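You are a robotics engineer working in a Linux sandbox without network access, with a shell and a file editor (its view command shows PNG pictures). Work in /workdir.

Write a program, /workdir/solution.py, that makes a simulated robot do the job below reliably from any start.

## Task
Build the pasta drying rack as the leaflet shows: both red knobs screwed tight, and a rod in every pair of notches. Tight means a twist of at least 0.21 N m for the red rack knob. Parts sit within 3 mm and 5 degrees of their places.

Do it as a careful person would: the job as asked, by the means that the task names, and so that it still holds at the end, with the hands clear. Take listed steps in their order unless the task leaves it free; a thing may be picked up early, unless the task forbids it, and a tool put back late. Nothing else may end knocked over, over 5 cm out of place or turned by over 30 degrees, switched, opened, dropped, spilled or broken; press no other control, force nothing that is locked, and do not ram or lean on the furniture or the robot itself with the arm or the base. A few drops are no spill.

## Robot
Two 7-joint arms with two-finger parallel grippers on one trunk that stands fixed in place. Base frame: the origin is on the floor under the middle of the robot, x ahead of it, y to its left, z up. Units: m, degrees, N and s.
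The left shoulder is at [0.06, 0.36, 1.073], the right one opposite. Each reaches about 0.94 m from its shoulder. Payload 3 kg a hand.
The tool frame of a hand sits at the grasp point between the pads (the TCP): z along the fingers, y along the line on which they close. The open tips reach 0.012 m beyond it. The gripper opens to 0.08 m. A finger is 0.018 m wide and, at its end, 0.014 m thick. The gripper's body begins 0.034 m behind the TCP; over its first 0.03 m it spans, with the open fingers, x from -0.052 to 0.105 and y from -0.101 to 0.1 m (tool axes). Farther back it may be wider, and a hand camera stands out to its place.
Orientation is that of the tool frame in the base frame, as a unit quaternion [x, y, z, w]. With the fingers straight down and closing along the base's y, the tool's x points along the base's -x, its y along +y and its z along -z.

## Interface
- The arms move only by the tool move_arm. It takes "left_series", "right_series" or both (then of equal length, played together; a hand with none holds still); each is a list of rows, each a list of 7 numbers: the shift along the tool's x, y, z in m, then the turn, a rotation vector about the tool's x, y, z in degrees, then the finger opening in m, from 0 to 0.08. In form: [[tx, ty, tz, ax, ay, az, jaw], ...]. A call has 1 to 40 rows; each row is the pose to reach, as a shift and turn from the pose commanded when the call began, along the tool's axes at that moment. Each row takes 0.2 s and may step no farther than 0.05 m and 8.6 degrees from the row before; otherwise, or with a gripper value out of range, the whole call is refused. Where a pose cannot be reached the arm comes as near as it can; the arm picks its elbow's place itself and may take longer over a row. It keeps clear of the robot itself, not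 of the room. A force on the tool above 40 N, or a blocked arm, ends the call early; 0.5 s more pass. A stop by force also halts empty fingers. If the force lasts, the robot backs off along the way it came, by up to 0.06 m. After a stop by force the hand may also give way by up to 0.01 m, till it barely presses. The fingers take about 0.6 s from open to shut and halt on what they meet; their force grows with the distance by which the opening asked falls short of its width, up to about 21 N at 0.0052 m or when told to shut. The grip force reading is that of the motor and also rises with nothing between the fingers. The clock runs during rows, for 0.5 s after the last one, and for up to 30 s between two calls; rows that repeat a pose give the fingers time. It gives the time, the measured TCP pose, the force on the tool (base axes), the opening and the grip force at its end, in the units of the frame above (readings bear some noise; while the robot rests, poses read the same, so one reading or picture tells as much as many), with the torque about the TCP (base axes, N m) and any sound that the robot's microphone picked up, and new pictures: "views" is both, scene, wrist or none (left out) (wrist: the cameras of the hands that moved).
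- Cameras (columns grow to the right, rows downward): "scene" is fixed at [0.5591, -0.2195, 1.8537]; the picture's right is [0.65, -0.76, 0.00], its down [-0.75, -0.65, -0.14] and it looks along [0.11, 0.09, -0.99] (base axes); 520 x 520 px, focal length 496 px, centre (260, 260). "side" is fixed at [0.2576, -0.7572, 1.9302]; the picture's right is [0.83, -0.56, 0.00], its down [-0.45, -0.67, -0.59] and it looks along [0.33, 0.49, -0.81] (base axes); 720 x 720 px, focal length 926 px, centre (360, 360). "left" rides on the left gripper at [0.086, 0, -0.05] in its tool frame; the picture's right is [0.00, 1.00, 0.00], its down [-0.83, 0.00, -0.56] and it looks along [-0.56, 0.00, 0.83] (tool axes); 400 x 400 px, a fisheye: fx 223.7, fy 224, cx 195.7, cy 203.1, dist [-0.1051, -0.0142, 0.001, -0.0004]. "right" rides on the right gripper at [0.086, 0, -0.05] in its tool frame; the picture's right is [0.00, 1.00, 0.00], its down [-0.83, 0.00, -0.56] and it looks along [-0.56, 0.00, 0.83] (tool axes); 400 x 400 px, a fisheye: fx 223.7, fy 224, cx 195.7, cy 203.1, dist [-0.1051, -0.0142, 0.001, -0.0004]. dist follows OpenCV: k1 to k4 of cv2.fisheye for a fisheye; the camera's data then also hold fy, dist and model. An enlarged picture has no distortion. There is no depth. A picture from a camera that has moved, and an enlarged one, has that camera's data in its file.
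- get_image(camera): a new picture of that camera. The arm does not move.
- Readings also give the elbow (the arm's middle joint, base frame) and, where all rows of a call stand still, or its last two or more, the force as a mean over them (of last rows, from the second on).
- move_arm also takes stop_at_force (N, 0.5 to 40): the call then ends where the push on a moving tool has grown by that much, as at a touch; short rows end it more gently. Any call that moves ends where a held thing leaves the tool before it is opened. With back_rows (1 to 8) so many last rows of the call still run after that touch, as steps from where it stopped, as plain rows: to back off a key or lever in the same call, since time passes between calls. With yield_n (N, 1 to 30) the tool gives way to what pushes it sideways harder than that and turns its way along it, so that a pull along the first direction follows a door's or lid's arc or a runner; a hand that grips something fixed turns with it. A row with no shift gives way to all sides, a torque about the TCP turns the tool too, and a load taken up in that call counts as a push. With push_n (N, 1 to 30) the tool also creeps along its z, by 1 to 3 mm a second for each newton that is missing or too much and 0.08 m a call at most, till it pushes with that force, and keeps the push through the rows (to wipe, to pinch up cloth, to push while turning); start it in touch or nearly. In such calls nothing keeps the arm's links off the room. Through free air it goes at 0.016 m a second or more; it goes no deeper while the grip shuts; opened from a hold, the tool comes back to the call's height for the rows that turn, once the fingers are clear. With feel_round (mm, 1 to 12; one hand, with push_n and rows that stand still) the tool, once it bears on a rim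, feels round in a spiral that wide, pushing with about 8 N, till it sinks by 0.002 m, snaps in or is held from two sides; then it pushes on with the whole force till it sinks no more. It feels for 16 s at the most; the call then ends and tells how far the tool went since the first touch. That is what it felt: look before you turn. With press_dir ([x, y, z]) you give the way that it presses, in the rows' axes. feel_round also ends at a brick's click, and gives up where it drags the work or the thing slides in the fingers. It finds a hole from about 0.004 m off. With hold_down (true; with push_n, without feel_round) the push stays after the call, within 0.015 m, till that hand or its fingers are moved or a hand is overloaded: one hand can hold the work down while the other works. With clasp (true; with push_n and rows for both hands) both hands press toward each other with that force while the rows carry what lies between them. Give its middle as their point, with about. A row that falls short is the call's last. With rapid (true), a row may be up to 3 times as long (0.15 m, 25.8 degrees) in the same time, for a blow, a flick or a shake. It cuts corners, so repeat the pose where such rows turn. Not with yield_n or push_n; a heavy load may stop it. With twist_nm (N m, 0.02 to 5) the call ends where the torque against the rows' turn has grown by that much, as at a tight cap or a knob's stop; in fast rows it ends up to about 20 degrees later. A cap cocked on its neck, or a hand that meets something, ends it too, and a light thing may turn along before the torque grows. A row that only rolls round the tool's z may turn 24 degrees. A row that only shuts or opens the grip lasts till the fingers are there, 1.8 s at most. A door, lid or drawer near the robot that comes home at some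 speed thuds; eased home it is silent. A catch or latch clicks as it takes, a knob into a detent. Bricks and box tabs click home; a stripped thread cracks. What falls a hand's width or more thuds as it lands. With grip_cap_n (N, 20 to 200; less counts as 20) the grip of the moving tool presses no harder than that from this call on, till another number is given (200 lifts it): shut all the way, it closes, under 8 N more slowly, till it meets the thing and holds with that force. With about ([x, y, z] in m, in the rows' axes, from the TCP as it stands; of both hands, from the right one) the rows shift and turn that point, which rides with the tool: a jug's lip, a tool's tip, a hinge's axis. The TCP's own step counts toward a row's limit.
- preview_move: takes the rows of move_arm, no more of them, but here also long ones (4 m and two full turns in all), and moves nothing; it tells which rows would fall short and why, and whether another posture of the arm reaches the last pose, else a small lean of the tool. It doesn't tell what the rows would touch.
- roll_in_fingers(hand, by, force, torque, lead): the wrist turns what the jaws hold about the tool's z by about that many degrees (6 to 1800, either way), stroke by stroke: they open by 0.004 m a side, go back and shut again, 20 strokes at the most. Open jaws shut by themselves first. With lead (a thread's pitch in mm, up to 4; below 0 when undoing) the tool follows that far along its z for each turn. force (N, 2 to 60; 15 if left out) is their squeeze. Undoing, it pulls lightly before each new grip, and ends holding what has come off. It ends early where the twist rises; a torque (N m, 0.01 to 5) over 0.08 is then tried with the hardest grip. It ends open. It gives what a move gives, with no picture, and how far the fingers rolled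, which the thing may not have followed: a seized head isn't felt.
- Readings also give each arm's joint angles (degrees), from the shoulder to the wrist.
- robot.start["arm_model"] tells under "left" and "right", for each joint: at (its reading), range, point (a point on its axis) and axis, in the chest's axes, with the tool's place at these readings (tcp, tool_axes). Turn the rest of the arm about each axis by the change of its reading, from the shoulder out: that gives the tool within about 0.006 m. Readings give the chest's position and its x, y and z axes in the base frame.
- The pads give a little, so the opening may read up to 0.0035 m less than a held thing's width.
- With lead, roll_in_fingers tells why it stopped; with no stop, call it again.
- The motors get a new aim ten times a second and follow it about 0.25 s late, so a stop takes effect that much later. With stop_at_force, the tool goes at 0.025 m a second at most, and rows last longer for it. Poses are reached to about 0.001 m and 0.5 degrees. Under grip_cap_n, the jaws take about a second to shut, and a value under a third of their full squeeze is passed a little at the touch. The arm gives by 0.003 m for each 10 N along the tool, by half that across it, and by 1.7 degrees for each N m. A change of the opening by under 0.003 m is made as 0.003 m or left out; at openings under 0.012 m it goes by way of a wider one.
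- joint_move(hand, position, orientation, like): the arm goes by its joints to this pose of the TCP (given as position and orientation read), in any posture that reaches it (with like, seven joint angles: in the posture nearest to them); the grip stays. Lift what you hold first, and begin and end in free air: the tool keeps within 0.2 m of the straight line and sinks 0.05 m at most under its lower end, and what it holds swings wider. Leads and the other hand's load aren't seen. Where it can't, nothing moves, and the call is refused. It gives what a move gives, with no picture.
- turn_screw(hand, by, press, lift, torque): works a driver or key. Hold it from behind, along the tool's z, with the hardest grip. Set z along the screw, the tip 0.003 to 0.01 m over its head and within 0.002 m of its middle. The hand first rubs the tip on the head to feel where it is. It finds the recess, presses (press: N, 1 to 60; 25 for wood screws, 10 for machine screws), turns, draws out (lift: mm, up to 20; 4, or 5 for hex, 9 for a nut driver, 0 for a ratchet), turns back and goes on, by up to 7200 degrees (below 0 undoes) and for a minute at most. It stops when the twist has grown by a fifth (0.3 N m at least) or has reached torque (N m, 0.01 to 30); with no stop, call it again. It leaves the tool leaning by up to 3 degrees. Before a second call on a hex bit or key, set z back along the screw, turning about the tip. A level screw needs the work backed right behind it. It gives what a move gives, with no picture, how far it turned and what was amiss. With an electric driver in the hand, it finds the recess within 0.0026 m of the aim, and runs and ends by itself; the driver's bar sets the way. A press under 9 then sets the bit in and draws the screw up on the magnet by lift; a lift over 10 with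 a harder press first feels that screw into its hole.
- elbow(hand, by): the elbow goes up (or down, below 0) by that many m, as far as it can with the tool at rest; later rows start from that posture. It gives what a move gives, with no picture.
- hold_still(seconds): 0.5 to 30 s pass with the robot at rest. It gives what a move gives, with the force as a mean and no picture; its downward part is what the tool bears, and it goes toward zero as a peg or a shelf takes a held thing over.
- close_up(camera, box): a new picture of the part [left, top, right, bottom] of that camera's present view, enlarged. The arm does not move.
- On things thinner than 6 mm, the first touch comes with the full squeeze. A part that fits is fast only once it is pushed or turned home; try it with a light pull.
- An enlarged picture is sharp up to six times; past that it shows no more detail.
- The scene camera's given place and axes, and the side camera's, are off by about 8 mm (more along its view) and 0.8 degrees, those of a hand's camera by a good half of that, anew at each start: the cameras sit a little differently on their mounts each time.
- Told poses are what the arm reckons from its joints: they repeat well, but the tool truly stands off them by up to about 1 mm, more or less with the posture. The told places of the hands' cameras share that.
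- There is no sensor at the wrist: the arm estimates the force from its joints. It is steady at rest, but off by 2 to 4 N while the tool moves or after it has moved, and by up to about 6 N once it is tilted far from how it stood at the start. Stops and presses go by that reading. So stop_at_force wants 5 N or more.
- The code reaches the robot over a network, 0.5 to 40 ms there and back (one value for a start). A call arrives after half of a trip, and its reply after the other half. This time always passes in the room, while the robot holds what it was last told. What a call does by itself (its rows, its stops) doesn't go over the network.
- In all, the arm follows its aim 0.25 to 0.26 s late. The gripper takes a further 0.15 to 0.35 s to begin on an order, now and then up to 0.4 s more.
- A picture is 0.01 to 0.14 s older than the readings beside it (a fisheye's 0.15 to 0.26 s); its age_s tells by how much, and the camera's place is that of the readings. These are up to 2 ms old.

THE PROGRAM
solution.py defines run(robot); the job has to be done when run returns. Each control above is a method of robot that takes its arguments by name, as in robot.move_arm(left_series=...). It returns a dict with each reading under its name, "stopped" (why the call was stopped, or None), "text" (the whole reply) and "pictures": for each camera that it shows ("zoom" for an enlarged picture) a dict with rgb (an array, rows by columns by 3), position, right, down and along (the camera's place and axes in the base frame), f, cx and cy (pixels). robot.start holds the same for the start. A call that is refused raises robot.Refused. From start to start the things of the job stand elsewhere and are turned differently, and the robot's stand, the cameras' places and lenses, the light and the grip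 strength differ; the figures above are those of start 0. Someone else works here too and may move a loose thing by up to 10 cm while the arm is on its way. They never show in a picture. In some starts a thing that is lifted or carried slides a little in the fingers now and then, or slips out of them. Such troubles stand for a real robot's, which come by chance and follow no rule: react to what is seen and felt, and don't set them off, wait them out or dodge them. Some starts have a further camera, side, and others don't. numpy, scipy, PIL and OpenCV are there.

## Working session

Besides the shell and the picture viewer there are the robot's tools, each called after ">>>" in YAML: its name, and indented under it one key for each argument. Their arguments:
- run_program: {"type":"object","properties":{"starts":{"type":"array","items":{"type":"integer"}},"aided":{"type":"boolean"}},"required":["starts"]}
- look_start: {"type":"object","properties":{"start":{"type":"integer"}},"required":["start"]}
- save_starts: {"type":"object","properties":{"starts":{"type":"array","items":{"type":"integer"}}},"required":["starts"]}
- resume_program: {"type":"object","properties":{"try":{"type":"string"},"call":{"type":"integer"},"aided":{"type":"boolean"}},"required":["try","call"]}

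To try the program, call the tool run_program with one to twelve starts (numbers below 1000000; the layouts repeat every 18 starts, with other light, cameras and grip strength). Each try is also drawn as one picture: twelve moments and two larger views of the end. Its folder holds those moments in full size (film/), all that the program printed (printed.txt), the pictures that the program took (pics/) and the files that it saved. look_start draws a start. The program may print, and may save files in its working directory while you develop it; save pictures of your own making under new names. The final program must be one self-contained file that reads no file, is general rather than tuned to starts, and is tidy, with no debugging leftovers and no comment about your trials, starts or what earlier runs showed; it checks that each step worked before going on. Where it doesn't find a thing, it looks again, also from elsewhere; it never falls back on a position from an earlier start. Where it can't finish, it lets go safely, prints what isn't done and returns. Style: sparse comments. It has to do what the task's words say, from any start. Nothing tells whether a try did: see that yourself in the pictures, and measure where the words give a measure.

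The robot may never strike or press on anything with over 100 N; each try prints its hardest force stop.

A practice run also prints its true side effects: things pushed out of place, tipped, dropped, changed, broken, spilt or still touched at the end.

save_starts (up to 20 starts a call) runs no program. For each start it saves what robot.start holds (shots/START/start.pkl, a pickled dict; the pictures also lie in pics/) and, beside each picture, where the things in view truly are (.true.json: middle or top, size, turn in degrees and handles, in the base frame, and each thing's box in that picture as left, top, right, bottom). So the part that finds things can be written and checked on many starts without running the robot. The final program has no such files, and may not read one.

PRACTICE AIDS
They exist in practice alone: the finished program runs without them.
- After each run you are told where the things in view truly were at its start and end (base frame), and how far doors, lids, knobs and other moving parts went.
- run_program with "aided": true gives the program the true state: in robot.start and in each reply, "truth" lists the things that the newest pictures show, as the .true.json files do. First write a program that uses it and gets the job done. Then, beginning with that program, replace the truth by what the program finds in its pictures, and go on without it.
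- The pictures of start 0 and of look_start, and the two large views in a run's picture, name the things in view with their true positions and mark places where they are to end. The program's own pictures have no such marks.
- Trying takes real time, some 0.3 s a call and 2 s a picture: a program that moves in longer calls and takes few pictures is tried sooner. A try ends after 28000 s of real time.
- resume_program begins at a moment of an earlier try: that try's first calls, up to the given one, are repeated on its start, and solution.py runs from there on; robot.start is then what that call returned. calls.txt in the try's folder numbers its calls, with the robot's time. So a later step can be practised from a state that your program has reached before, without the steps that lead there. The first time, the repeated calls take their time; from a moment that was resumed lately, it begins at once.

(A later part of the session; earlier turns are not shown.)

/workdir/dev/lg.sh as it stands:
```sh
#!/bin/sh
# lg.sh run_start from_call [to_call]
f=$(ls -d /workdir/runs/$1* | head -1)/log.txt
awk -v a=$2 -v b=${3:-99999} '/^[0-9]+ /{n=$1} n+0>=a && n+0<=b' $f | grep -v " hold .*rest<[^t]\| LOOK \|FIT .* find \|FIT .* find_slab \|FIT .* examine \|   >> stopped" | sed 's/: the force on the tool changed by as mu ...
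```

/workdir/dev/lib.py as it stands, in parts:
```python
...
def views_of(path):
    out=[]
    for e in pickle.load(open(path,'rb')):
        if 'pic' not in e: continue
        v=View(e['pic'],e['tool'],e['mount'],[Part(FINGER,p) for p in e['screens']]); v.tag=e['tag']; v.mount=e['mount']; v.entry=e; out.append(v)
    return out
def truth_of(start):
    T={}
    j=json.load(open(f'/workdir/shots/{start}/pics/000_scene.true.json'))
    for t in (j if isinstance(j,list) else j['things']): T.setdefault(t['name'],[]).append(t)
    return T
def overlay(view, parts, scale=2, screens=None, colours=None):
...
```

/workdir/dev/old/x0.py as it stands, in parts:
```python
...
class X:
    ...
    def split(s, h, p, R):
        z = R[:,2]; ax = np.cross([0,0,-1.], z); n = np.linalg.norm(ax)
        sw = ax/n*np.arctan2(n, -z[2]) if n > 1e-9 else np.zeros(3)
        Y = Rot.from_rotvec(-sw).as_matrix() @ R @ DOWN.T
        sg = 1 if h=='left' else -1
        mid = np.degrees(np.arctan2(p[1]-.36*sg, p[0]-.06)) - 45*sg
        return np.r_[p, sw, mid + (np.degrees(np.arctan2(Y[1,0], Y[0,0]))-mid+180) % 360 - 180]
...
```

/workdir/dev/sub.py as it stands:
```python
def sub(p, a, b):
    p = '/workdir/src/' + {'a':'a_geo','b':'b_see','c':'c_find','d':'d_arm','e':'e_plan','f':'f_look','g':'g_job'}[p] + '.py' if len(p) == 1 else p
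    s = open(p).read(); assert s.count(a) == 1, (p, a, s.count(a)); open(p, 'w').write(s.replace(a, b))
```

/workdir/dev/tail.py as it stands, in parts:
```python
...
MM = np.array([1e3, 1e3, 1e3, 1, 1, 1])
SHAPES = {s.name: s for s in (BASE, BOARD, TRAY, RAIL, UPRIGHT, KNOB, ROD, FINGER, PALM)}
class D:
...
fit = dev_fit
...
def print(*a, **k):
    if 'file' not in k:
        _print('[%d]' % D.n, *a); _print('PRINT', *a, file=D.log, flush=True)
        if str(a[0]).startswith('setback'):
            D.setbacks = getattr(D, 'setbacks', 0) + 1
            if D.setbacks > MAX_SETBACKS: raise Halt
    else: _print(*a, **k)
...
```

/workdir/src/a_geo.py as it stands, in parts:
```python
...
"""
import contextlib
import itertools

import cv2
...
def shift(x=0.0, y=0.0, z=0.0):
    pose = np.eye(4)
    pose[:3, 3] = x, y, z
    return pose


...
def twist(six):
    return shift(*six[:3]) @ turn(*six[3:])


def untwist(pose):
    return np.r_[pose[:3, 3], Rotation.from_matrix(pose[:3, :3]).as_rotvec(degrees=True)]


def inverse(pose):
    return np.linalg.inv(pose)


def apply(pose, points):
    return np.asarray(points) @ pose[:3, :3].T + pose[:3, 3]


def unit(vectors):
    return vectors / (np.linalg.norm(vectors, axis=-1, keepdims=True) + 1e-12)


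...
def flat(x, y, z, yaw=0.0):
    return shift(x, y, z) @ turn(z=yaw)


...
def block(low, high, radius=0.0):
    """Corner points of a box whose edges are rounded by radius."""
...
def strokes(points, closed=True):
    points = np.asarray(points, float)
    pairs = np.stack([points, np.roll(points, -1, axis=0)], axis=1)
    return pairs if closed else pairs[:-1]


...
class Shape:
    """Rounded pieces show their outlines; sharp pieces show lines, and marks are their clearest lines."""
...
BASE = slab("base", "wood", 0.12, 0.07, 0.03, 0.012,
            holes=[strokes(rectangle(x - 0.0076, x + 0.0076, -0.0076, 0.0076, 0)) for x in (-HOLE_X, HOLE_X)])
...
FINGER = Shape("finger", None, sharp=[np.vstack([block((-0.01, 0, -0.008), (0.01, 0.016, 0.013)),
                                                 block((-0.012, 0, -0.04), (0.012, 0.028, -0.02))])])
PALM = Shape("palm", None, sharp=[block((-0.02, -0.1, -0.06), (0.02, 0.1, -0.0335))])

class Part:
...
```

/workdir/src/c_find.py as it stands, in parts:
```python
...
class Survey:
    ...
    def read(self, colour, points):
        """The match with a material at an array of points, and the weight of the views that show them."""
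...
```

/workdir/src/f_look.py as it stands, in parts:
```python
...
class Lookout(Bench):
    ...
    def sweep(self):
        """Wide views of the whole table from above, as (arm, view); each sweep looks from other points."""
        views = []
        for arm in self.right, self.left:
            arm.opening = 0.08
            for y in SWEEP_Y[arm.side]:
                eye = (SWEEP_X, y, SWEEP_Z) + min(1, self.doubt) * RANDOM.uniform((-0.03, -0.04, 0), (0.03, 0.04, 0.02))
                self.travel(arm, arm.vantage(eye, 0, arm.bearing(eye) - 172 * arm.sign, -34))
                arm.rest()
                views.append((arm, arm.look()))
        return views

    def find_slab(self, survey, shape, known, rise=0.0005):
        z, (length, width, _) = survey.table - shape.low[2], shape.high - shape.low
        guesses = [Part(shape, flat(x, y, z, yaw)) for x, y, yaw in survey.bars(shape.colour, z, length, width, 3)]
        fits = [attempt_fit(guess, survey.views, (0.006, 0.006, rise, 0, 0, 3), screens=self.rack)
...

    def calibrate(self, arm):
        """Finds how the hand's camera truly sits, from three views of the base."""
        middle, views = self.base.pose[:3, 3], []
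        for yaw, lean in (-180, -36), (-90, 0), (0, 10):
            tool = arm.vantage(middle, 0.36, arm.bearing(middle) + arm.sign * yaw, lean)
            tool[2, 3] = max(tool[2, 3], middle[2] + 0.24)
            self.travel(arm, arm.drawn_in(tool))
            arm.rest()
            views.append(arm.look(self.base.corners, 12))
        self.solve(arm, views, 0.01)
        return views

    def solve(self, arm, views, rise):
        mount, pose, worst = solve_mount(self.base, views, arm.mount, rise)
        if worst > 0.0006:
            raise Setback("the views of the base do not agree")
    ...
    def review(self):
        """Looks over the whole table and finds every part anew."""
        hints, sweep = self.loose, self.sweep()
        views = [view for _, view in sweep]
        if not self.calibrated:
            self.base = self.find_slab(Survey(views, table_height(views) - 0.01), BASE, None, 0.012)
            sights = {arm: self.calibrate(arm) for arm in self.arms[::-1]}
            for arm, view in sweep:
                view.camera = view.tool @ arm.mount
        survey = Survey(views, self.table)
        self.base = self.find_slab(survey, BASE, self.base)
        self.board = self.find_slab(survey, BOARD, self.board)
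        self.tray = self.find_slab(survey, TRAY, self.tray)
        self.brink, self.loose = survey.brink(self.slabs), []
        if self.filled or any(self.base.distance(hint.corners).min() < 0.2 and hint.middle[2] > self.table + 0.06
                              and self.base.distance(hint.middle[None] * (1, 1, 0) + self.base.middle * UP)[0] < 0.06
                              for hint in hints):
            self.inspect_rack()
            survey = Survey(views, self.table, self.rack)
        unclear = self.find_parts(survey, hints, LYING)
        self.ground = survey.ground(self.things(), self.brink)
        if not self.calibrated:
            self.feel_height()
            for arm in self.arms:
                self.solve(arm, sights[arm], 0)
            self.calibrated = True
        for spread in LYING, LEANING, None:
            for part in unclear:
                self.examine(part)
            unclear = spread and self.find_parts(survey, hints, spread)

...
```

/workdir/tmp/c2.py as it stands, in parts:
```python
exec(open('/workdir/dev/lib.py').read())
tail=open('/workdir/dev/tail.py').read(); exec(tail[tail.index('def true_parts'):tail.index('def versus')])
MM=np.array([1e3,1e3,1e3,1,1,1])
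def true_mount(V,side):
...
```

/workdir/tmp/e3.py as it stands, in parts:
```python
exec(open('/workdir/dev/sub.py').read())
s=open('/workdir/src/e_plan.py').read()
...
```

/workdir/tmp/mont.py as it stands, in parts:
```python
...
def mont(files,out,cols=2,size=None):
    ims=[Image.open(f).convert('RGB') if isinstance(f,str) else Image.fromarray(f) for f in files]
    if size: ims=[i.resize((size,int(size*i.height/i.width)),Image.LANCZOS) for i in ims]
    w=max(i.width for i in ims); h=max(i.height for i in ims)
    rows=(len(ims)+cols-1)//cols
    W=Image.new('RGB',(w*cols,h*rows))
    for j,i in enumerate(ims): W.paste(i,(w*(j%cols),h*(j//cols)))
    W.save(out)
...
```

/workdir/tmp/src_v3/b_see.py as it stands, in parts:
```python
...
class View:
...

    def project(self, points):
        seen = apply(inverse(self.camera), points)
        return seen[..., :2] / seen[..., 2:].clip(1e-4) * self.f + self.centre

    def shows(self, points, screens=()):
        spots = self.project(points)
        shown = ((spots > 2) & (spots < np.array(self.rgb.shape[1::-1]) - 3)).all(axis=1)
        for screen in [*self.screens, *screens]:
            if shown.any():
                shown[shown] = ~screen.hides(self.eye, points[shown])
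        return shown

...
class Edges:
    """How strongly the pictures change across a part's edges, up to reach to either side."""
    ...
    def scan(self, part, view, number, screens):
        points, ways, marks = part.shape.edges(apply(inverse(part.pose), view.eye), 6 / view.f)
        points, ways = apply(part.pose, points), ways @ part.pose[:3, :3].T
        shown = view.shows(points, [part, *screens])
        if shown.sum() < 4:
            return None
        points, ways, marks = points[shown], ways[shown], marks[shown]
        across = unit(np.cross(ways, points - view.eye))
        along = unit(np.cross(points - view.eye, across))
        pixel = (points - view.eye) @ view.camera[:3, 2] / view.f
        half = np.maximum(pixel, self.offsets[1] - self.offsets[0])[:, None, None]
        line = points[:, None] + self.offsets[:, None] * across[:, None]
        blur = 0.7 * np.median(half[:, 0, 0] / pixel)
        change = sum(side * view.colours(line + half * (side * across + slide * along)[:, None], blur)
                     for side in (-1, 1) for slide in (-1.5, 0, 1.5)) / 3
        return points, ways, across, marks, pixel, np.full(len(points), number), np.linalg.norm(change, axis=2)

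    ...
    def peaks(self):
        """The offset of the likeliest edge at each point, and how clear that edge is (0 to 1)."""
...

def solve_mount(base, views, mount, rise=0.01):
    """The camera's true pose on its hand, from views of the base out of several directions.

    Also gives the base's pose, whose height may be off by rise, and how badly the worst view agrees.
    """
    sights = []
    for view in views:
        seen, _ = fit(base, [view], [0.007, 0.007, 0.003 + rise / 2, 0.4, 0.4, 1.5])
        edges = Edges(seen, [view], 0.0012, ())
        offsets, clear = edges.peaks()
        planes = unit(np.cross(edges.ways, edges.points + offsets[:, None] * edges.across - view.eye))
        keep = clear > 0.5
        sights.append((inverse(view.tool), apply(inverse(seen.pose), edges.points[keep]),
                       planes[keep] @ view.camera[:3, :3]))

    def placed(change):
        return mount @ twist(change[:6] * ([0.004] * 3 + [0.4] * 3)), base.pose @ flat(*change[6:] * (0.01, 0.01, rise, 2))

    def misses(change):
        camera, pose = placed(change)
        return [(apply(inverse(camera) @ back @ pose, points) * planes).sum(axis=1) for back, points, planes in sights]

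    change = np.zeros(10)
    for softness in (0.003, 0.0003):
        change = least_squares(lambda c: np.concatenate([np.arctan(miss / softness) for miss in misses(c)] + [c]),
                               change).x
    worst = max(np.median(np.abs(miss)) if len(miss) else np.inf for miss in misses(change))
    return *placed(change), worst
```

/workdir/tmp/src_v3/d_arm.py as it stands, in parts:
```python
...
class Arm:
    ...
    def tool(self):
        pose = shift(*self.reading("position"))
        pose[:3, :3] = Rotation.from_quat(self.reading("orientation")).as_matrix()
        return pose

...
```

```bash
cd /workdir; cat > tmp/e4.py <<'EOF'
exec(open('/workdir/dev/sub.py').read())
s=open('/workdir/src/b_see.py').read()
a=s.index('def solve_mount(')
s=s[:a]+'''def sight_planes(part, view):
    """Points on a part's edges, in its frame, and the planes of sight that hold them, in the camera's frame."""
    edges = Edges(part, [view], 0.0012, ())
    offsets, clear = edges.peaks()
    planes = unit(np.cross(edges.ways, edges.points + offsets[:, None] * edges.across - view.eye))
    return apply(inverse(part.pose), edges.points[clear > 0.5]), planes[clear > 0.5] @ view.camera[:3, :3]


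def solve_mount(base, views, pad_views, mount, rise):
    """The camera's true pose on its hand, from views of the base out of several directions and of the open pads.

    Also gives the base's pose, whose height may be off by rise, and how badly the worst view agrees.
    """
    sights = [sight_planes(fit(base, [view], [0.007, 0.007, 0.003 + rise / 2, 0.4, 0.4, 1.5])[0], view) for view in views]
    change, scale = np.zeros(10), np.array([0.004, 0.004, 0.004, 0.4, 0.4, 0.4, 0.01, 0.01, rise, 2])

    def placed(change):
        return mount @ twist((change * scale)[:6]), base.pose @ flat(*(change * scale)[6:])

    def misses(change):
        camera, pose = placed(change)
        frames = [inverse(view.tool @ camera) @ pose for view in views] + [inverse(camera)] * len(pad_views)
        return [(apply(frame, points) * planes).sum(axis=1) for frame, (points, planes) in zip(frames, sights)]

    def refined(change, softness):
        return least_squares(lambda c: np.concatenate([np.arctan(miss / softness) for miss in misses(c)] + [c]), change).x

    change = refined(refined(change, 0.003), 0.0003)
    pad_views = [view.from_hand(placed(change)[0]) for view in pad_views]
    pads, backed = fit(Part(PADS, shift()), pad_views, (0.002, 0.002, 0.002, 0.5, 0.3, 0.5))
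    if backed > 0.6:
        sights += [sight_planes(pads, view) for view in pad_views]
        change = refined(refined(change, 0.003), 0.0003)
    return *placed(change), max(np.median(np.abs(miss)) if len(miss) else np.inf for miss in misses(change))
'''
open('/workdir/src/b_see.py','w').write(s)
sub('b','''    def project(self, points):''','''    def from_hand(self, mount):
        """The same picture, placed in the tool's frame."""
        view = copy.copy(self)
        view.tool, view.camera, view.screens = shift(), mount, []
        return view

    def project(self, points):''')
sub('a','import contextlib\n','import contextlib\nimport copy\n')
sub('a','''PALM = Shape(''','''PADS = Shape("pads", None, sharp=[block((-0.009, 0.04, -0.006), (0.009, 0.048, 0.009)) * (1, side, 1) for side in (-1, 1)],
             marks=[strokes(np.multiply(line, (1, side, 1)), False) for side in (-1, 1) for line in (
                 [(0.009, 0.041, 0.009), (0.009, 0.0495, 0.009), (0.009, 0.0495, -0.006)],
                 [(0.009, 0.0482, -0.006), (-0.009, 0.0482, -0.006), (-0.009, 0.041, -0.006)])])
PALM = Shape(''')
sub('f','''        self.solve(arm, views, 0.01)
        return views

    def solve(self, arm, views, rise):
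        mount, pose, worst = solve_mount(self.base, views, arm.mount, rise)
''','''        return views

    def solve(self, arm, views, sweep, rise):
        mount, pose, worst = solve_mount(self.base, views, [view for one, view in sweep if one is arm], arm.mount, rise)
''')
sub('f','''    def calibrate(self, arm):
        """Finds how the hand's camera truly sits, from three views of the base."""''','''    def views_round_base(self, arm):''')
sub('f','''    def solve(self, arm, views, sweep, rise):
''','''    def calibrate(self, arm, views, sweep, rise):
        """Finds how the hand's camera truly sits."""
''')
sub('f','''            sights = {arm: self.calibrate(arm) for arm in self.arms[::-1]}
''','''            for arm in self.right, self.left:
                sights[arm] = self.views_round_base(arm)
                self.calibrate(arm, sights[arm], sweep, 0.01)
''')
sub('f','''        views = [view for _, view in sweep]
''','''        views, sights = [view for _, view in sweep], {}
''')
sub('f','self.solve(arm, sights[arm], 0)','self.calibrate(arm, sights[arm], sweep, 0)')
sub('/workdir/dev/tail.py','ROD, FINGER, PALM)}','ROD, FINGER, PALM, PADS)}')
EOF
python tmp/e4.py; cat > tmp/c3.py <<'EOF'
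__name__='x'; exec(open('/workdir/tmp/c2.py').read())
for run in sys.argv[1:]:
    V=views_of('/workdir/runs/%s/log.pkl'%run); s=int(run.split('start')[1]); st=pickle.load(open(f'/workdir/shots/{s}/start.pkl','rb'))
    t=truth_of(s)['pasta rack base'][0]
    for side in 'left','right':
        M,c=true_mount(V,side)
        if M is None: continue
        old=M@inverse(twist(c/MM))
        cal=[v for v in V if v.entry['side']==side and ('calibrate' in v.tag or 'round' in v.tag)][:3]; sw=[v for v in V[:7] if v.entry['side']==side]
        M0=cal[0].mount
        base=Part(BASE,flat(*t['centre'],t['yaw'])@shift(.002,.002,.018)); t0=time.time()
        m,pose,worst=solve_mount(base,cal,sw,M0,.01); h=pose[2,3]-.77
        m2,pose,worst=solve_mount(Part(BASE,shift(z=.7708-pose[2,3])@pose),cal,sw,m,0)
        P=np.array([(0,0,.01),(0,0,.09),(0,.1,.2),(-.15,0,.3),(-.1,.2,.3)])
        def E(m): return np.linalg.norm(np.cross(apply(m@inverse(M),P)-P,unit(P-M[:3,3])),axis=1)*1e3
        print(run,side,'old',E(old).round(1),'new',E(m).round(1),E(m2).round(1),'h %.1f worst %.2f'%(h*1e3,worst*1e3),'xy',((pose[:2,3]-t['centre'][:2])*1e3).round(1),'%.1fs'%(time.time()-t0))
EOF
python tmp/c3.py 037_start8 037_start9 037_start12 037_start15 036_start5 036_start11
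```

```text
037_start8 left old [4.  3.6 2.1 1.8 3. ] new [0.9 0.5 0.6 1.4 1.9] [0.9 0.5 0.7 1.4 2. ] h 0.7 worst 1.36 xy [-0.5 -0.6] 0.7s
037_start8 right old [0.9 0.4 0.2 1.7 1.4] new [1.4 0.9 1.5 1.1 2.9] [1.3 0.7 1.7 2.  3.5] h -0.6 worst 0.38 xy [-1.1 -0. ] 0.6s
037_start9 left old [0.5 0.6 1.5 0.5 2.5] new [0.3 0.4 1.2 0.3 1.7] [0.3 0.3 1.  0.3 1.4] h 0.3 worst 0.17 xy [ 0.8 -0.1] 0.7s
037_start9 right old [3.1 1.7 1.8 0.9 1.8] new [2.  0.8 1.3 0.9 1.4] [2.  0.8 1.4 1.2 1.6] h 0.1 worst 0.25 xy [-0.1 -0.3] 0.6s
037_start12 left old [1.3 0.9 1.5 1.  2.3] new [0.4 0.3 0.5 0.9 1. ] [0.4 0.3 0.5 1.  1.1] h 0.4 worst 0.27 xy [-0.6 -0.4] 0.7s
037_start12 right old [1.9 0.9 2.4 0.9 2.7] new [1.  0.7 1.4 1.2 2.3] [1.  0.8 1.5 1.1 2.5] h 0.1 worst 0.30 xy [ 0.7 -0.6] 0.6s
037_start15 left old [1.1 1.1 1.7 1.3 2.2] new [0.7 0.4 0.9 1.5 1.8] [0.7 0.4 0.9 1.3 1.7] h 1.1 worst 0.43 xy [-0.5 -0.4] 0.6s
037_start15 right old [0.7 0.4 0.7 0.8 1. ] new [0.3 0.4 0.2 0.6 0.5] [0.2 0.3 0.3 0.9 0.8] h -0.0 worst 0.16 xy [-0.9  0. ] 0.5s
036_start5 left old [1.8 1.6 1.5 0.4 2.1] new [0.4 0.4 0.4 0.6 0.4] [0.3 0.3 0.2 0.7 0.7] h -0.3 worst 0.30 xy [-0.4  0.5] 0.6s
036_start11 left old [0.6 0.7 1.6 0.9 2.7] new [0.8 0.6 0.7 0.7 0.8] [0.8 0.6 0.7 1.1 1. ] h -0.2 worst 0.26 xy [-1.  -0.2] 0.6s
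036_start11 right old [0.9 0.9 1.3 0.7 1.6] new [0.8 0.6 0.8 1.  1.4] [0.8 0.6 0.8 1.  1.3] h 0.8 worst 0.17 xy [-0.1  0.7] 0.5s
```

```bash
cd /workdir; cat > tmp/c4.py <<'EOF'
__name__='x'; exec(open('/workdir/tmp/c2.py').read())
run='037_start8'; V=views_of('/workdir/runs/%s/log.pkl'%run); t=truth_of(8)['pasta rack base'][0]
M,c=true_mount(V,'left'); cal=[v for v in V if v.entry['side']=='left' and 'calibrate' in v.tag][:3]
base=Part(BASE,flat(*t['centre'],t['yaw'])@shift(z=.015)); ims=[]
for v in cal:
    v.camera=v.tool@M; p,b=fit(base,[v],[.003,.003,.003,.4,.4,1.5]); print(v.tag,b,(untwist(inverse(base.pose)@p.pose)*MM).round(1),[x['centre'] for x in v.entry['truth'] if 'rack base' in x['name']]); ims.append(overlay(v,[base],1.5))
mont(ims,'/workdir/tmp/a.png',3,600)
EOF
python tmp/c4.py; W=220 sh dev/lg.sh 037_start8 29 41 | cut -c1-200; grep "^3[0-9] .*hold" runs/037_start8/log.txt | cut -c1-200
```

```text
10/39 calibrate<review 0.9712469 [-0.3  1.  -0.8  0.1  0.1  0.1] [[0.766, -0.006, 0.755]]
11/42 calibrate<review 0.9489924 [ 0.9  0.1 -1.6  0.  -0.2 -0. ] [[0.766, -0.006, 0.755]]
12/45 calibrate<review 0.74874294 [ 1.1 -0.1 -2.6 -0.  -0.1  0.2] [[0.766, -0.006, 0.755]]
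30 t52 R 16 tr<calibrate  [ 0.798  -0.1201  1.0191] yaw116.6 sl0 F [0.8,2.3,0.8] T [-0.22,0.04,0.26] gap 0.0799 0.2 q 21 50 -7 50 5 79 -100
33 t56 R 13 tr<calibrate  [ 0.6245 -0.081   1.0117] yaw26.2 sl10 F [0.7,0.5,-1.7] T [-0.01,0.07,0.18] gap 0.0799 0.0 q 47 13 -21 113 6 43 -4
36 t61 R 14 tr<calibrate  [ 0.6297 -0.62    1.0927] yaw59.9 sl0 F [2.2,1.1,-1.1] T [-0.08,0.35,0.1] gap 0.0799 0.1 q 13 17 -42 97 12 70 -92
37 t66 L 23 tr<calibrate  [0.721  0.0171 1.0387] yaw-207.3 sl36 F [0.6,-0.5,0.3] T [-0.01,0.16,-0.15] gap 0.0799 0.1 q 24 23 3 105 -2 15 -177
40 t71 L 16 tr<calibrate  [0.794  0.1052 1.0155] yaw-117.3 sl0 F [0.9,-0.6,0.2] T [0.08,0.22,0.02] gap 0.0799 0.1 q 25 51 -12 50 9 79 -101
31 t53 hold R 0 rest<calibrate<review  [ 0.7981 -0.1202  1.0192] yaw116.6 sl0 F [0.9, 1.9, 1.2] T [-0.16, 0.05, 0.25] gap 0.0799 0.1 q 21 50 -7 50 5 79 -100
34 t58 hold R 0 rest<calibrate<review  [ 0.6247 -0.0809  1.0115] yaw26.3 sl10 F [0.1, 1.1, -1.5] T [-0.04, 0.01, 0.14] gap 0.0799 0.0 q 47 13 -21 113 6 43 -4
38 t67 hold L 0 rest<calibrate<review  [0.7207 0.0173 1.0389] yaw-207.1 sl36 F [0.5, -0.8, 0.1] T [0.02, 0.16, -0.12] gap 0.0799 0.1 q 24 23 3 105 -2 15 -177
```

```bash
cd /workdir; cat > tmp/e5.py <<'EOF'
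exec(open('/workdir/dev/sub.py').read())
s=open('/workdir/src/b_see.py').read()
a=s.index('def sight_planes(')
s=s[:a]+'''def sight_planes(part, view, spread):
    """Points on a part's edges, in its frame, and the planes of sight that hold them, in the camera's frame."""
    part, _ = fit(part, [view], spread)
    edges = Edges(part, [view], 0.0012, ())
    offsets, clear = edges.peaks()
    planes = unit(np.cross(edges.ways, edges.points + offsets[:, None] * edges.across - view.eye))
    return apply(inverse(part.pose), edges.points[clear > 0.5]), planes[clear > 0.5] @ view.camera[:3, :3]


def solve_mount(base, views, pad_views, mount, rise):
    """The camera's true pose on its hand, from views of the base out of several directions and of the open pads.

    Also gives the base's pose, whose height may be off by rise, and how badly the worst view agrees.
    """
    def placed(change):
        change = change * (0.004, 0.004, 0.004, 0.4, 0.4, 0.4, 0.01, 0.01, rise, 2)
        return mount @ twist(change[:6]), base.pose @ flat(*change[6:])

    def misses(change):
        camera, pose = placed(change)
        frames = [inverse(view.tool @ camera) @ pose for view in views] + [inverse(camera)] * len(pad_views)
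        return [(apply(frame, points) * planes).sum(axis=1) for frame, (points, planes) in zip(frames, sights)]

    change = np.zeros(10)
    for number, spread in enumerate([0.007, 0.003, 0.001]):
        camera, pose = placed(change)
        sights = [sight_planes(Part(BASE, pose), view.posed(view.tool, camera), [spread] * 3 + [0.3, 0.3, 200 * spread])
                  for view in views]
        sights += [sight_planes(Part(PADS, shift()), view.posed(shift(), camera), [0.6 * spread] * 3 + [0.4] * 3)
                   for view in pad_views if number]
        for softness in 0.003, 0.0003:
            change = least_squares(lambda c: np.r_[np.arctan(np.concatenate(misses(c)) / softness), c], change).x
    return *placed(change), max(np.median(np.abs(miss)) if len(miss) else np.inf for miss in misses(change))
'''
a=s.index('    def from_hand'); b=s.index('    def project')
s=s[:a]+'''    def posed(self, tool, mount):
        """The same picture, taken to be from another pose."""
        view = copy.copy(self)
        view.tool, view.camera = tool, tool @ mount
        view.screens = [Part(screen.shape, tool @ inverse(self.tool) @ screen.pose) for screen in self.screens]
        return view

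'''+s[b:]
s=s.replace('''        shown = view.shows(points, [part, *screens])''','''        shown = view.shows(points, [part, *screens], part.shape is not PADS)''')
s=s.replace('''    def shows(self, points, screens=()):''','''    def shows(self, points, screens=(), behind_hand=True):''')
s=s.replace('''for screen in [*self.screens, *screens]:''','''for screen in [*self.screens * behind_hand, *screens]:''')
open('/workdir/src/b_see.py','w').write(s)
# simpler: posed views of the pads drop the hand's screens
sub('b','''        shown = view.shows(points, [part, *screens], part.shape is not PADS)''','''        shown = view.shows(points, [part, *screens])''')
sub('b','''    def shows(self, points, screens=(), behind_hand=True):''','''    def shows(self, points, screens=()):''')
sub('b','''[*self.screens * behind_hand, *screens]''','''[*self.screens, *screens]''')
sub('b','''    def posed(self, tool, mount):''','''    def posed(self, tool, mount, screens=()):''')
sub('b','''        view.tool, view.camera = tool, tool @ mount
        view.screens = [Part(screen.shape, tool @ inverse(self.tool) @ screen.pose) for screen in self.screens]
''','''        view.tool, view.camera, view.screens = tool, tool @ mount, screens
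''')
sub('b','''        sights = [sight_planes(Part(BASE, pose), view.posed(view.tool, camera), [spread] * 3 + [0.3, 0.3, 200 * spread])
                  for view in views]
''','''        sights = [sight_planes(Part(BASE, pose), view.posed(view.tool, camera, view.screens),
                               [spread] * 3 + [0.3, 0.3, 200 * spread]) for view in views]
''')
EOF
python tmp/e5.py; python tmp/c3.py 037_start8 037_start9 037_start12 037_start15 036_start5 036_start11
```

```text
037_start8 left old [4.  3.6 2.1 1.8 3. ] new [0.9 0.5 0.6 1.4 1.9] [0.9 0.5 0.6 1.5 1.9] h 0.6 worst 1.19 xy [-0.5 -0.6] 1.5s
037_start8 right old [0.9 0.4 0.2 1.7 1.4] new [1.4 0.9 1.5 1.1 2.9] [1.3 0.7 1.8 2.  3.6] h -0.7 worst 0.37 xy [-1.1 -0. ] 1.4s
037_start9 left old [0.5 0.6 1.5 0.5 2.5] new [0.3 0.4 1.1 0.3 1.6] [0.3 0.3 1.  0.3 1.3] h 0.4 worst 0.19 xy [ 0.8 -0.1] 1.4s
037_start9 right old [3.1 1.7 1.8 0.9 1.8] new [2.  0.8 1.3 0.9 1.4] [2.  0.8 1.4 1.2 1.6] h 0.1 worst 0.23 xy [-0.1 -0.3] 1.2s
037_start12 left old [1.3 0.9 1.5 1.  2.3] new [0.3 0.3 0.5 0.9 1. ] [0.3 0.3 0.6 1.1 1.2] h 0.4 worst 0.26 xy [-0.6 -0.3] 1.5s
037_start12 right old [1.9 0.9 2.4 0.9 2.7] new [1.  0.7 1.4 1.2 2.3] [1.  0.8 1.6 1.1 2.5] h 0.1 worst 0.30 xy [ 0.7 -0.7] 1.3s
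037_start15 left old [1.1 1.1 1.7 1.3 2.2] new [0.7 0.4 1.  1.4 1.8] [0.7 0.4 0.9 1.3 1.7] h 1.0 worst 0.41 xy [-0.5 -0.4] 1.3s
037_start15 right old [0.7 0.4 0.7 0.8 1. ] new [0.3 0.4 0.2 0.6 0.5] [0.2 0.3 0.3 0.9 0.8] h -0.0 worst 0.15 xy [-0.9  0. ] 1.2s
036_start5 left old [1.8 1.6 1.5 0.4 2.1] new [0.4 0.4 0.4 0.6 0.5] [0.3 0.3 0.2 0.6 0.6] h -0.3 worst 0.28 xy [-0.4  0.5] 1.4s
036_start11 left old [0.6 0.7 1.6 0.9 2.7] new [0.8 0.6 0.6 0.6 0.7] [0.8 0.6 0.7 1.  1. ] h -0.2 worst 0.25 xy [-1.  -0.2] 1.2s
036_start11 right old [0.9 0.9 1.3 0.7 1.6] new [0.8 0.6 0.8 1.  1.4] [0.8 0.6 0.8 1.  1.4] h 0.8 worst 0.16 xy [-0.1  0.7] 1.1s
```

```bash
cd /workdir; W=200 sh dev/lg.sh 037_start9 205 222 | sed 's/ q [-0-9 ]*$//' | cut -c1-180; echo ...;  W=200 sh dev/lg.sh 037_start9 222 480 | grep "THING\|SETBACK\|^==\|confirm" | grep -v "THING rod\|in advance\|== advance\|push_base" | cut -c1-170
```

```text
205 t308 L 2 settle<bring<set_rail  [0.7903 0.0871 0.9754] yaw-43.9 sl8 F [-0.1,-1.5,-0.4] T [0.05,-0.01,-0.09] gap 0.0259 28.2
206 t309 L 2 settle<bring<set_rail  [0.7893 0.0864 0.9742] yaw-43.4 sl8 F [0.3,-1.3,-0.2] T [0.13,0.1,0.01] gap 0.0259 28.2
207 t310 L 2 settle<bring<set_rail  [0.7902 0.0867 0.975 ] yaw-43.9 sl8 F [-0.6,-1.2,0.0] T [0.0,-0.18,-0.05] gap 0.0259 27.9
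208 t311 L 3 settle<bring<insert<set_rail  [0.7899 0.0866 0.957 ] yaw-43.9 sl8 F [0.6,-1.3,-0.7] T [0.1,0.08,0.22] gap 0.0259 28.1
209 t312 L 2 settle<bring<insert<set_rail  [0.7899 0.0865 0.9567] yaw-43.4 sl8 F [0.3,-1.5,-0.5] T [0.06,0.02,0.16] gap 0.0259 28.1
210 t313 L 4 lower<insert<set_rail {'saf': 6} [0.7901 0.0871 0.9469] yaw-43.4 sl8 F [0.2,-1.9,0.8] T [-0.07,-0.03,0.07] gap 0.0259 27.9
211 t315 L 5 lower<insert<set_rail {'saf': 10} [0.7905 0.0867 0.9378] yaw-43.4 sl8 F [0.8,-1.3,7.7] T [0.09,0.28,0.0] gap 0.0259 28.1
212 t316 L 1 set_rail  [0.7907 0.0866 0.9379] yaw-44.4 sl9 F [0.7,-1.3,7.6] T [0.02,0.45,-0.05] gap 0.0259 28.0
213 t317 L 1 grip<release<set_rail  [0.7906 0.0867 0.9378] yaw-44.4 sl9 F [1.6,-1.5,0.9] T [-0.1,0.32,0.03] gap 0.0358 0.0
214 t319 L 7 release<set_rail  [0.7831 0.0944 1.0026] yaw-44.4 sl9 F [0.6,-1.0,-0.1] T [-0.05,0.05,-0.09] gap 0.0358 0.0
== advance call 214 real 321 []
== push_base call 214 real 321 []
== mount call 214 real 321 ['place2']
215 t322 L 11 tr<take  [0.8123 0.4356 0.8324] yaw-7.2 sl8 F [0.7,0.1,1.2] T [-0.1,0.13,0.18] gap 0.0358 0.0
   FIT rail [45] confirm 0.87 mid [0.8214 0.4331 0.7504] yaw173.0 tilt1.1 moved [-0.4 -0.7 -0.  -0.  -0.1  0.1] err [-0.6 -0.9  1.4] true yaw -98.0 tilt 0
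218 t324 L 4 settle<take  [0.8183 0.4336 0.7897] yaw-6.8 sl7 F [1.2,-2.4,2.9] T [0.21,0.31,0.02] gap 0.0358 0.1
219 t326 L 2 settle<take  [0.8178 0.4336 0.7894] yaw-6.8 sl8 F [0.8,-2.2,2.7] T [0.07,0.18,0.14] gap 0.0358 0.0
220 t327 L 6 take {'saf': 10} [0.821  0.4326 0.7694] yaw-7.4 sl8 F [1.2,-1.1,3.3] T [-0.1,0.21,-0.06] gap 0.0358 0.0
   STOPPED: stopped in row 6 (left hand) touch
== SETBACK in mount the fingers met something beside the rail
== SETBACK in advance the fingers met something beside the rail
PRINT setback: the fingers met something beside the rail
== let_go call 220 real 327 []
221 t328 L 1 grip<let_go  [0.8204 0.433  0.7693] yaw-7.4 sl8 F [1.6,-1.3,3.3] T [-0.01,0.24,-0.07] gap 0.0358 0.2
222 t330 L 5 let_go  [0.8154 0.4337 0.8093] yaw-7.4 sl8 F [-0.5,0.4,-0.7] T [0.03,-0.16,-0.08] gap 0.0358 0.0
== review call 222 real 329 []
...
== review call 222 real 329 []
== inspect_rack call 245 real 357 []
   THING base [0.7266 0.0231 0.7555] yaw45.8 tilt0.0
   THING parts board [0.7726 0.3173 0.7524] yaw83.4 tilt0.0
   THING upright [0.7894 0.0876 0.8508] yaw45.8 tilt0.0
   THING rail [0.7894 0.0876 0.9295] yaw135.8 tilt0.0
   THING rail [0.8221 0.4344 0.7519] yaw172.7 tilt1.5
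   THING knob [0.6991 0.2534 0.767 ] yaw1.2 tilt0.2
   THING knob [0.6325 0.6692 0.752 ] yaw-1.7 tilt3.9
   THING upright [ 0.8678 -0.3756  0.7555] yaw49.4 tilt90.1
== mount call 269 real 410 ['place0']
== set_aside call 269 real 410 ['upright[ 0.8678 -0.3756  0.7555]']
== slide call 269 real 410 ['upright[ 0.8678 -0.3756  0.7555]']
== let_go call 269 real 410 []
== review call 271 real 412 []
== inspect_rack call 293 real 437 []
   THING base [0.7261 0.0227 0.7557] yaw45.8 tilt0.0
   THING parts board [ 0.7709 -0.3524  0.7526] yaw94.5 tilt0.0
   THING upright [ 0.6634 -0.0418  0.8509] yaw45.8 tilt0.0
   THING upright [ 0.8106 -0.4471  0.7675] yaw34.8 tilt90.0
   THING rail [0.8221 0.4338 0.7504] yaw172.8 tilt1.1
   THING knob [0.6994 0.2533 0.7669] yaw1.6 tilt0.5
   THING knob [0.6328 0.6691 0.7522] yaw1.6 tilt5.0
== mount call 334 real 508 ['place1']
== set_aside call 334 real 508 ['upright[ 0.8106 -0.4471  0.7675]']
   FIT upright [80] confirm 0.46 mid [ 0.8103 -0.4468  0.7675] yaw26.7 tilt90.0 moved [-0.3  0.3 -0.  -0.   0.  -0.1] err [ 148.3 -405.8  -83.3] true yaw -44.0 tilt 0
== SETBACK in set_aside the upright is not where it was
== let_go call 338 real 518 []
== review call 340 real 520 []
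== inspect_rack call 362 real 546 []
   THING base [0.7267 0.0222 0.7558] yaw45.8 tilt0.0
   THING parts board [ 0.7707 -0.3566  0.7528] yaw94.5 tilt0.0
   THING upright [ 0.664  -0.0424  0.8511] yaw45.8 tilt0.0
   THING upright [0.7894 0.0867 0.8511] yaw45.8 tilt0.0
   THING rail [0.7894 0.0867 0.9298] yaw135.8 tilt0.0
   THING rail [0.8221 0.4343 0.7495] yaw173.0 tilt0.8
   THING knob [0.7005 0.253  0.767 ] yaw3.2 tilt0.9
   THING knob [0.7072 0.2484 0.7586] yaw101.4 tilt89.9
== set_aside call 403 real 605 ['knob[0.7072 0.2484 0.7586]']
   FIT knob [101] confirm 0.58 mid [0.7053 0.2361 0.7595] yaw110.2 tilt89.9 moved [ -1.9 -12.3   0.9   0.    0.    0.3] err [  5.3 -17.9  -7.5] true yaw 32.0 tilt 0
== SETBACK in set_aside the knob is not where it was
== let_go call 406 real 609 []
== review call 408 real 611 []
== inspect_rack call 431 real 642 []
   THING base [0.7261 0.0227 0.7559] yaw45.7 tilt0.0
   THING parts board [ 0.7709 -0.3566  0.7525] yaw94.3 tilt0.0
   THING upright [ 0.6633 -0.0418  0.8511] yaw45.7 tilt0.0
   THING upright [0.789  0.0872 0.8511] yaw45.7 tilt0.0
   THING rail [0.789  0.0872 0.9299] yaw135.7 tilt0.0
   THING rail [0.8223 0.4339 0.7498] yaw173.0 tilt1.0
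   THING knob [0.633  0.6693 0.7516] yaw0.8 tilt1.3
   THING knob [0.7001 0.2536 0.7673] yaw2.5 tilt1.1
== mount call 472 real 697 ['place2']
   FIT rail [122] confirm 0.93 mid [0.8222 0.4329 0.7501] yaw173.0 tilt1.0 moved [-0.  -1.   0.3 -0.  -0.1  0. ] err [ 0.2 -1.1  1.1] true yaw -98.0 tilt 0
== SETBACK in mount the fingers met something beside the rail
```

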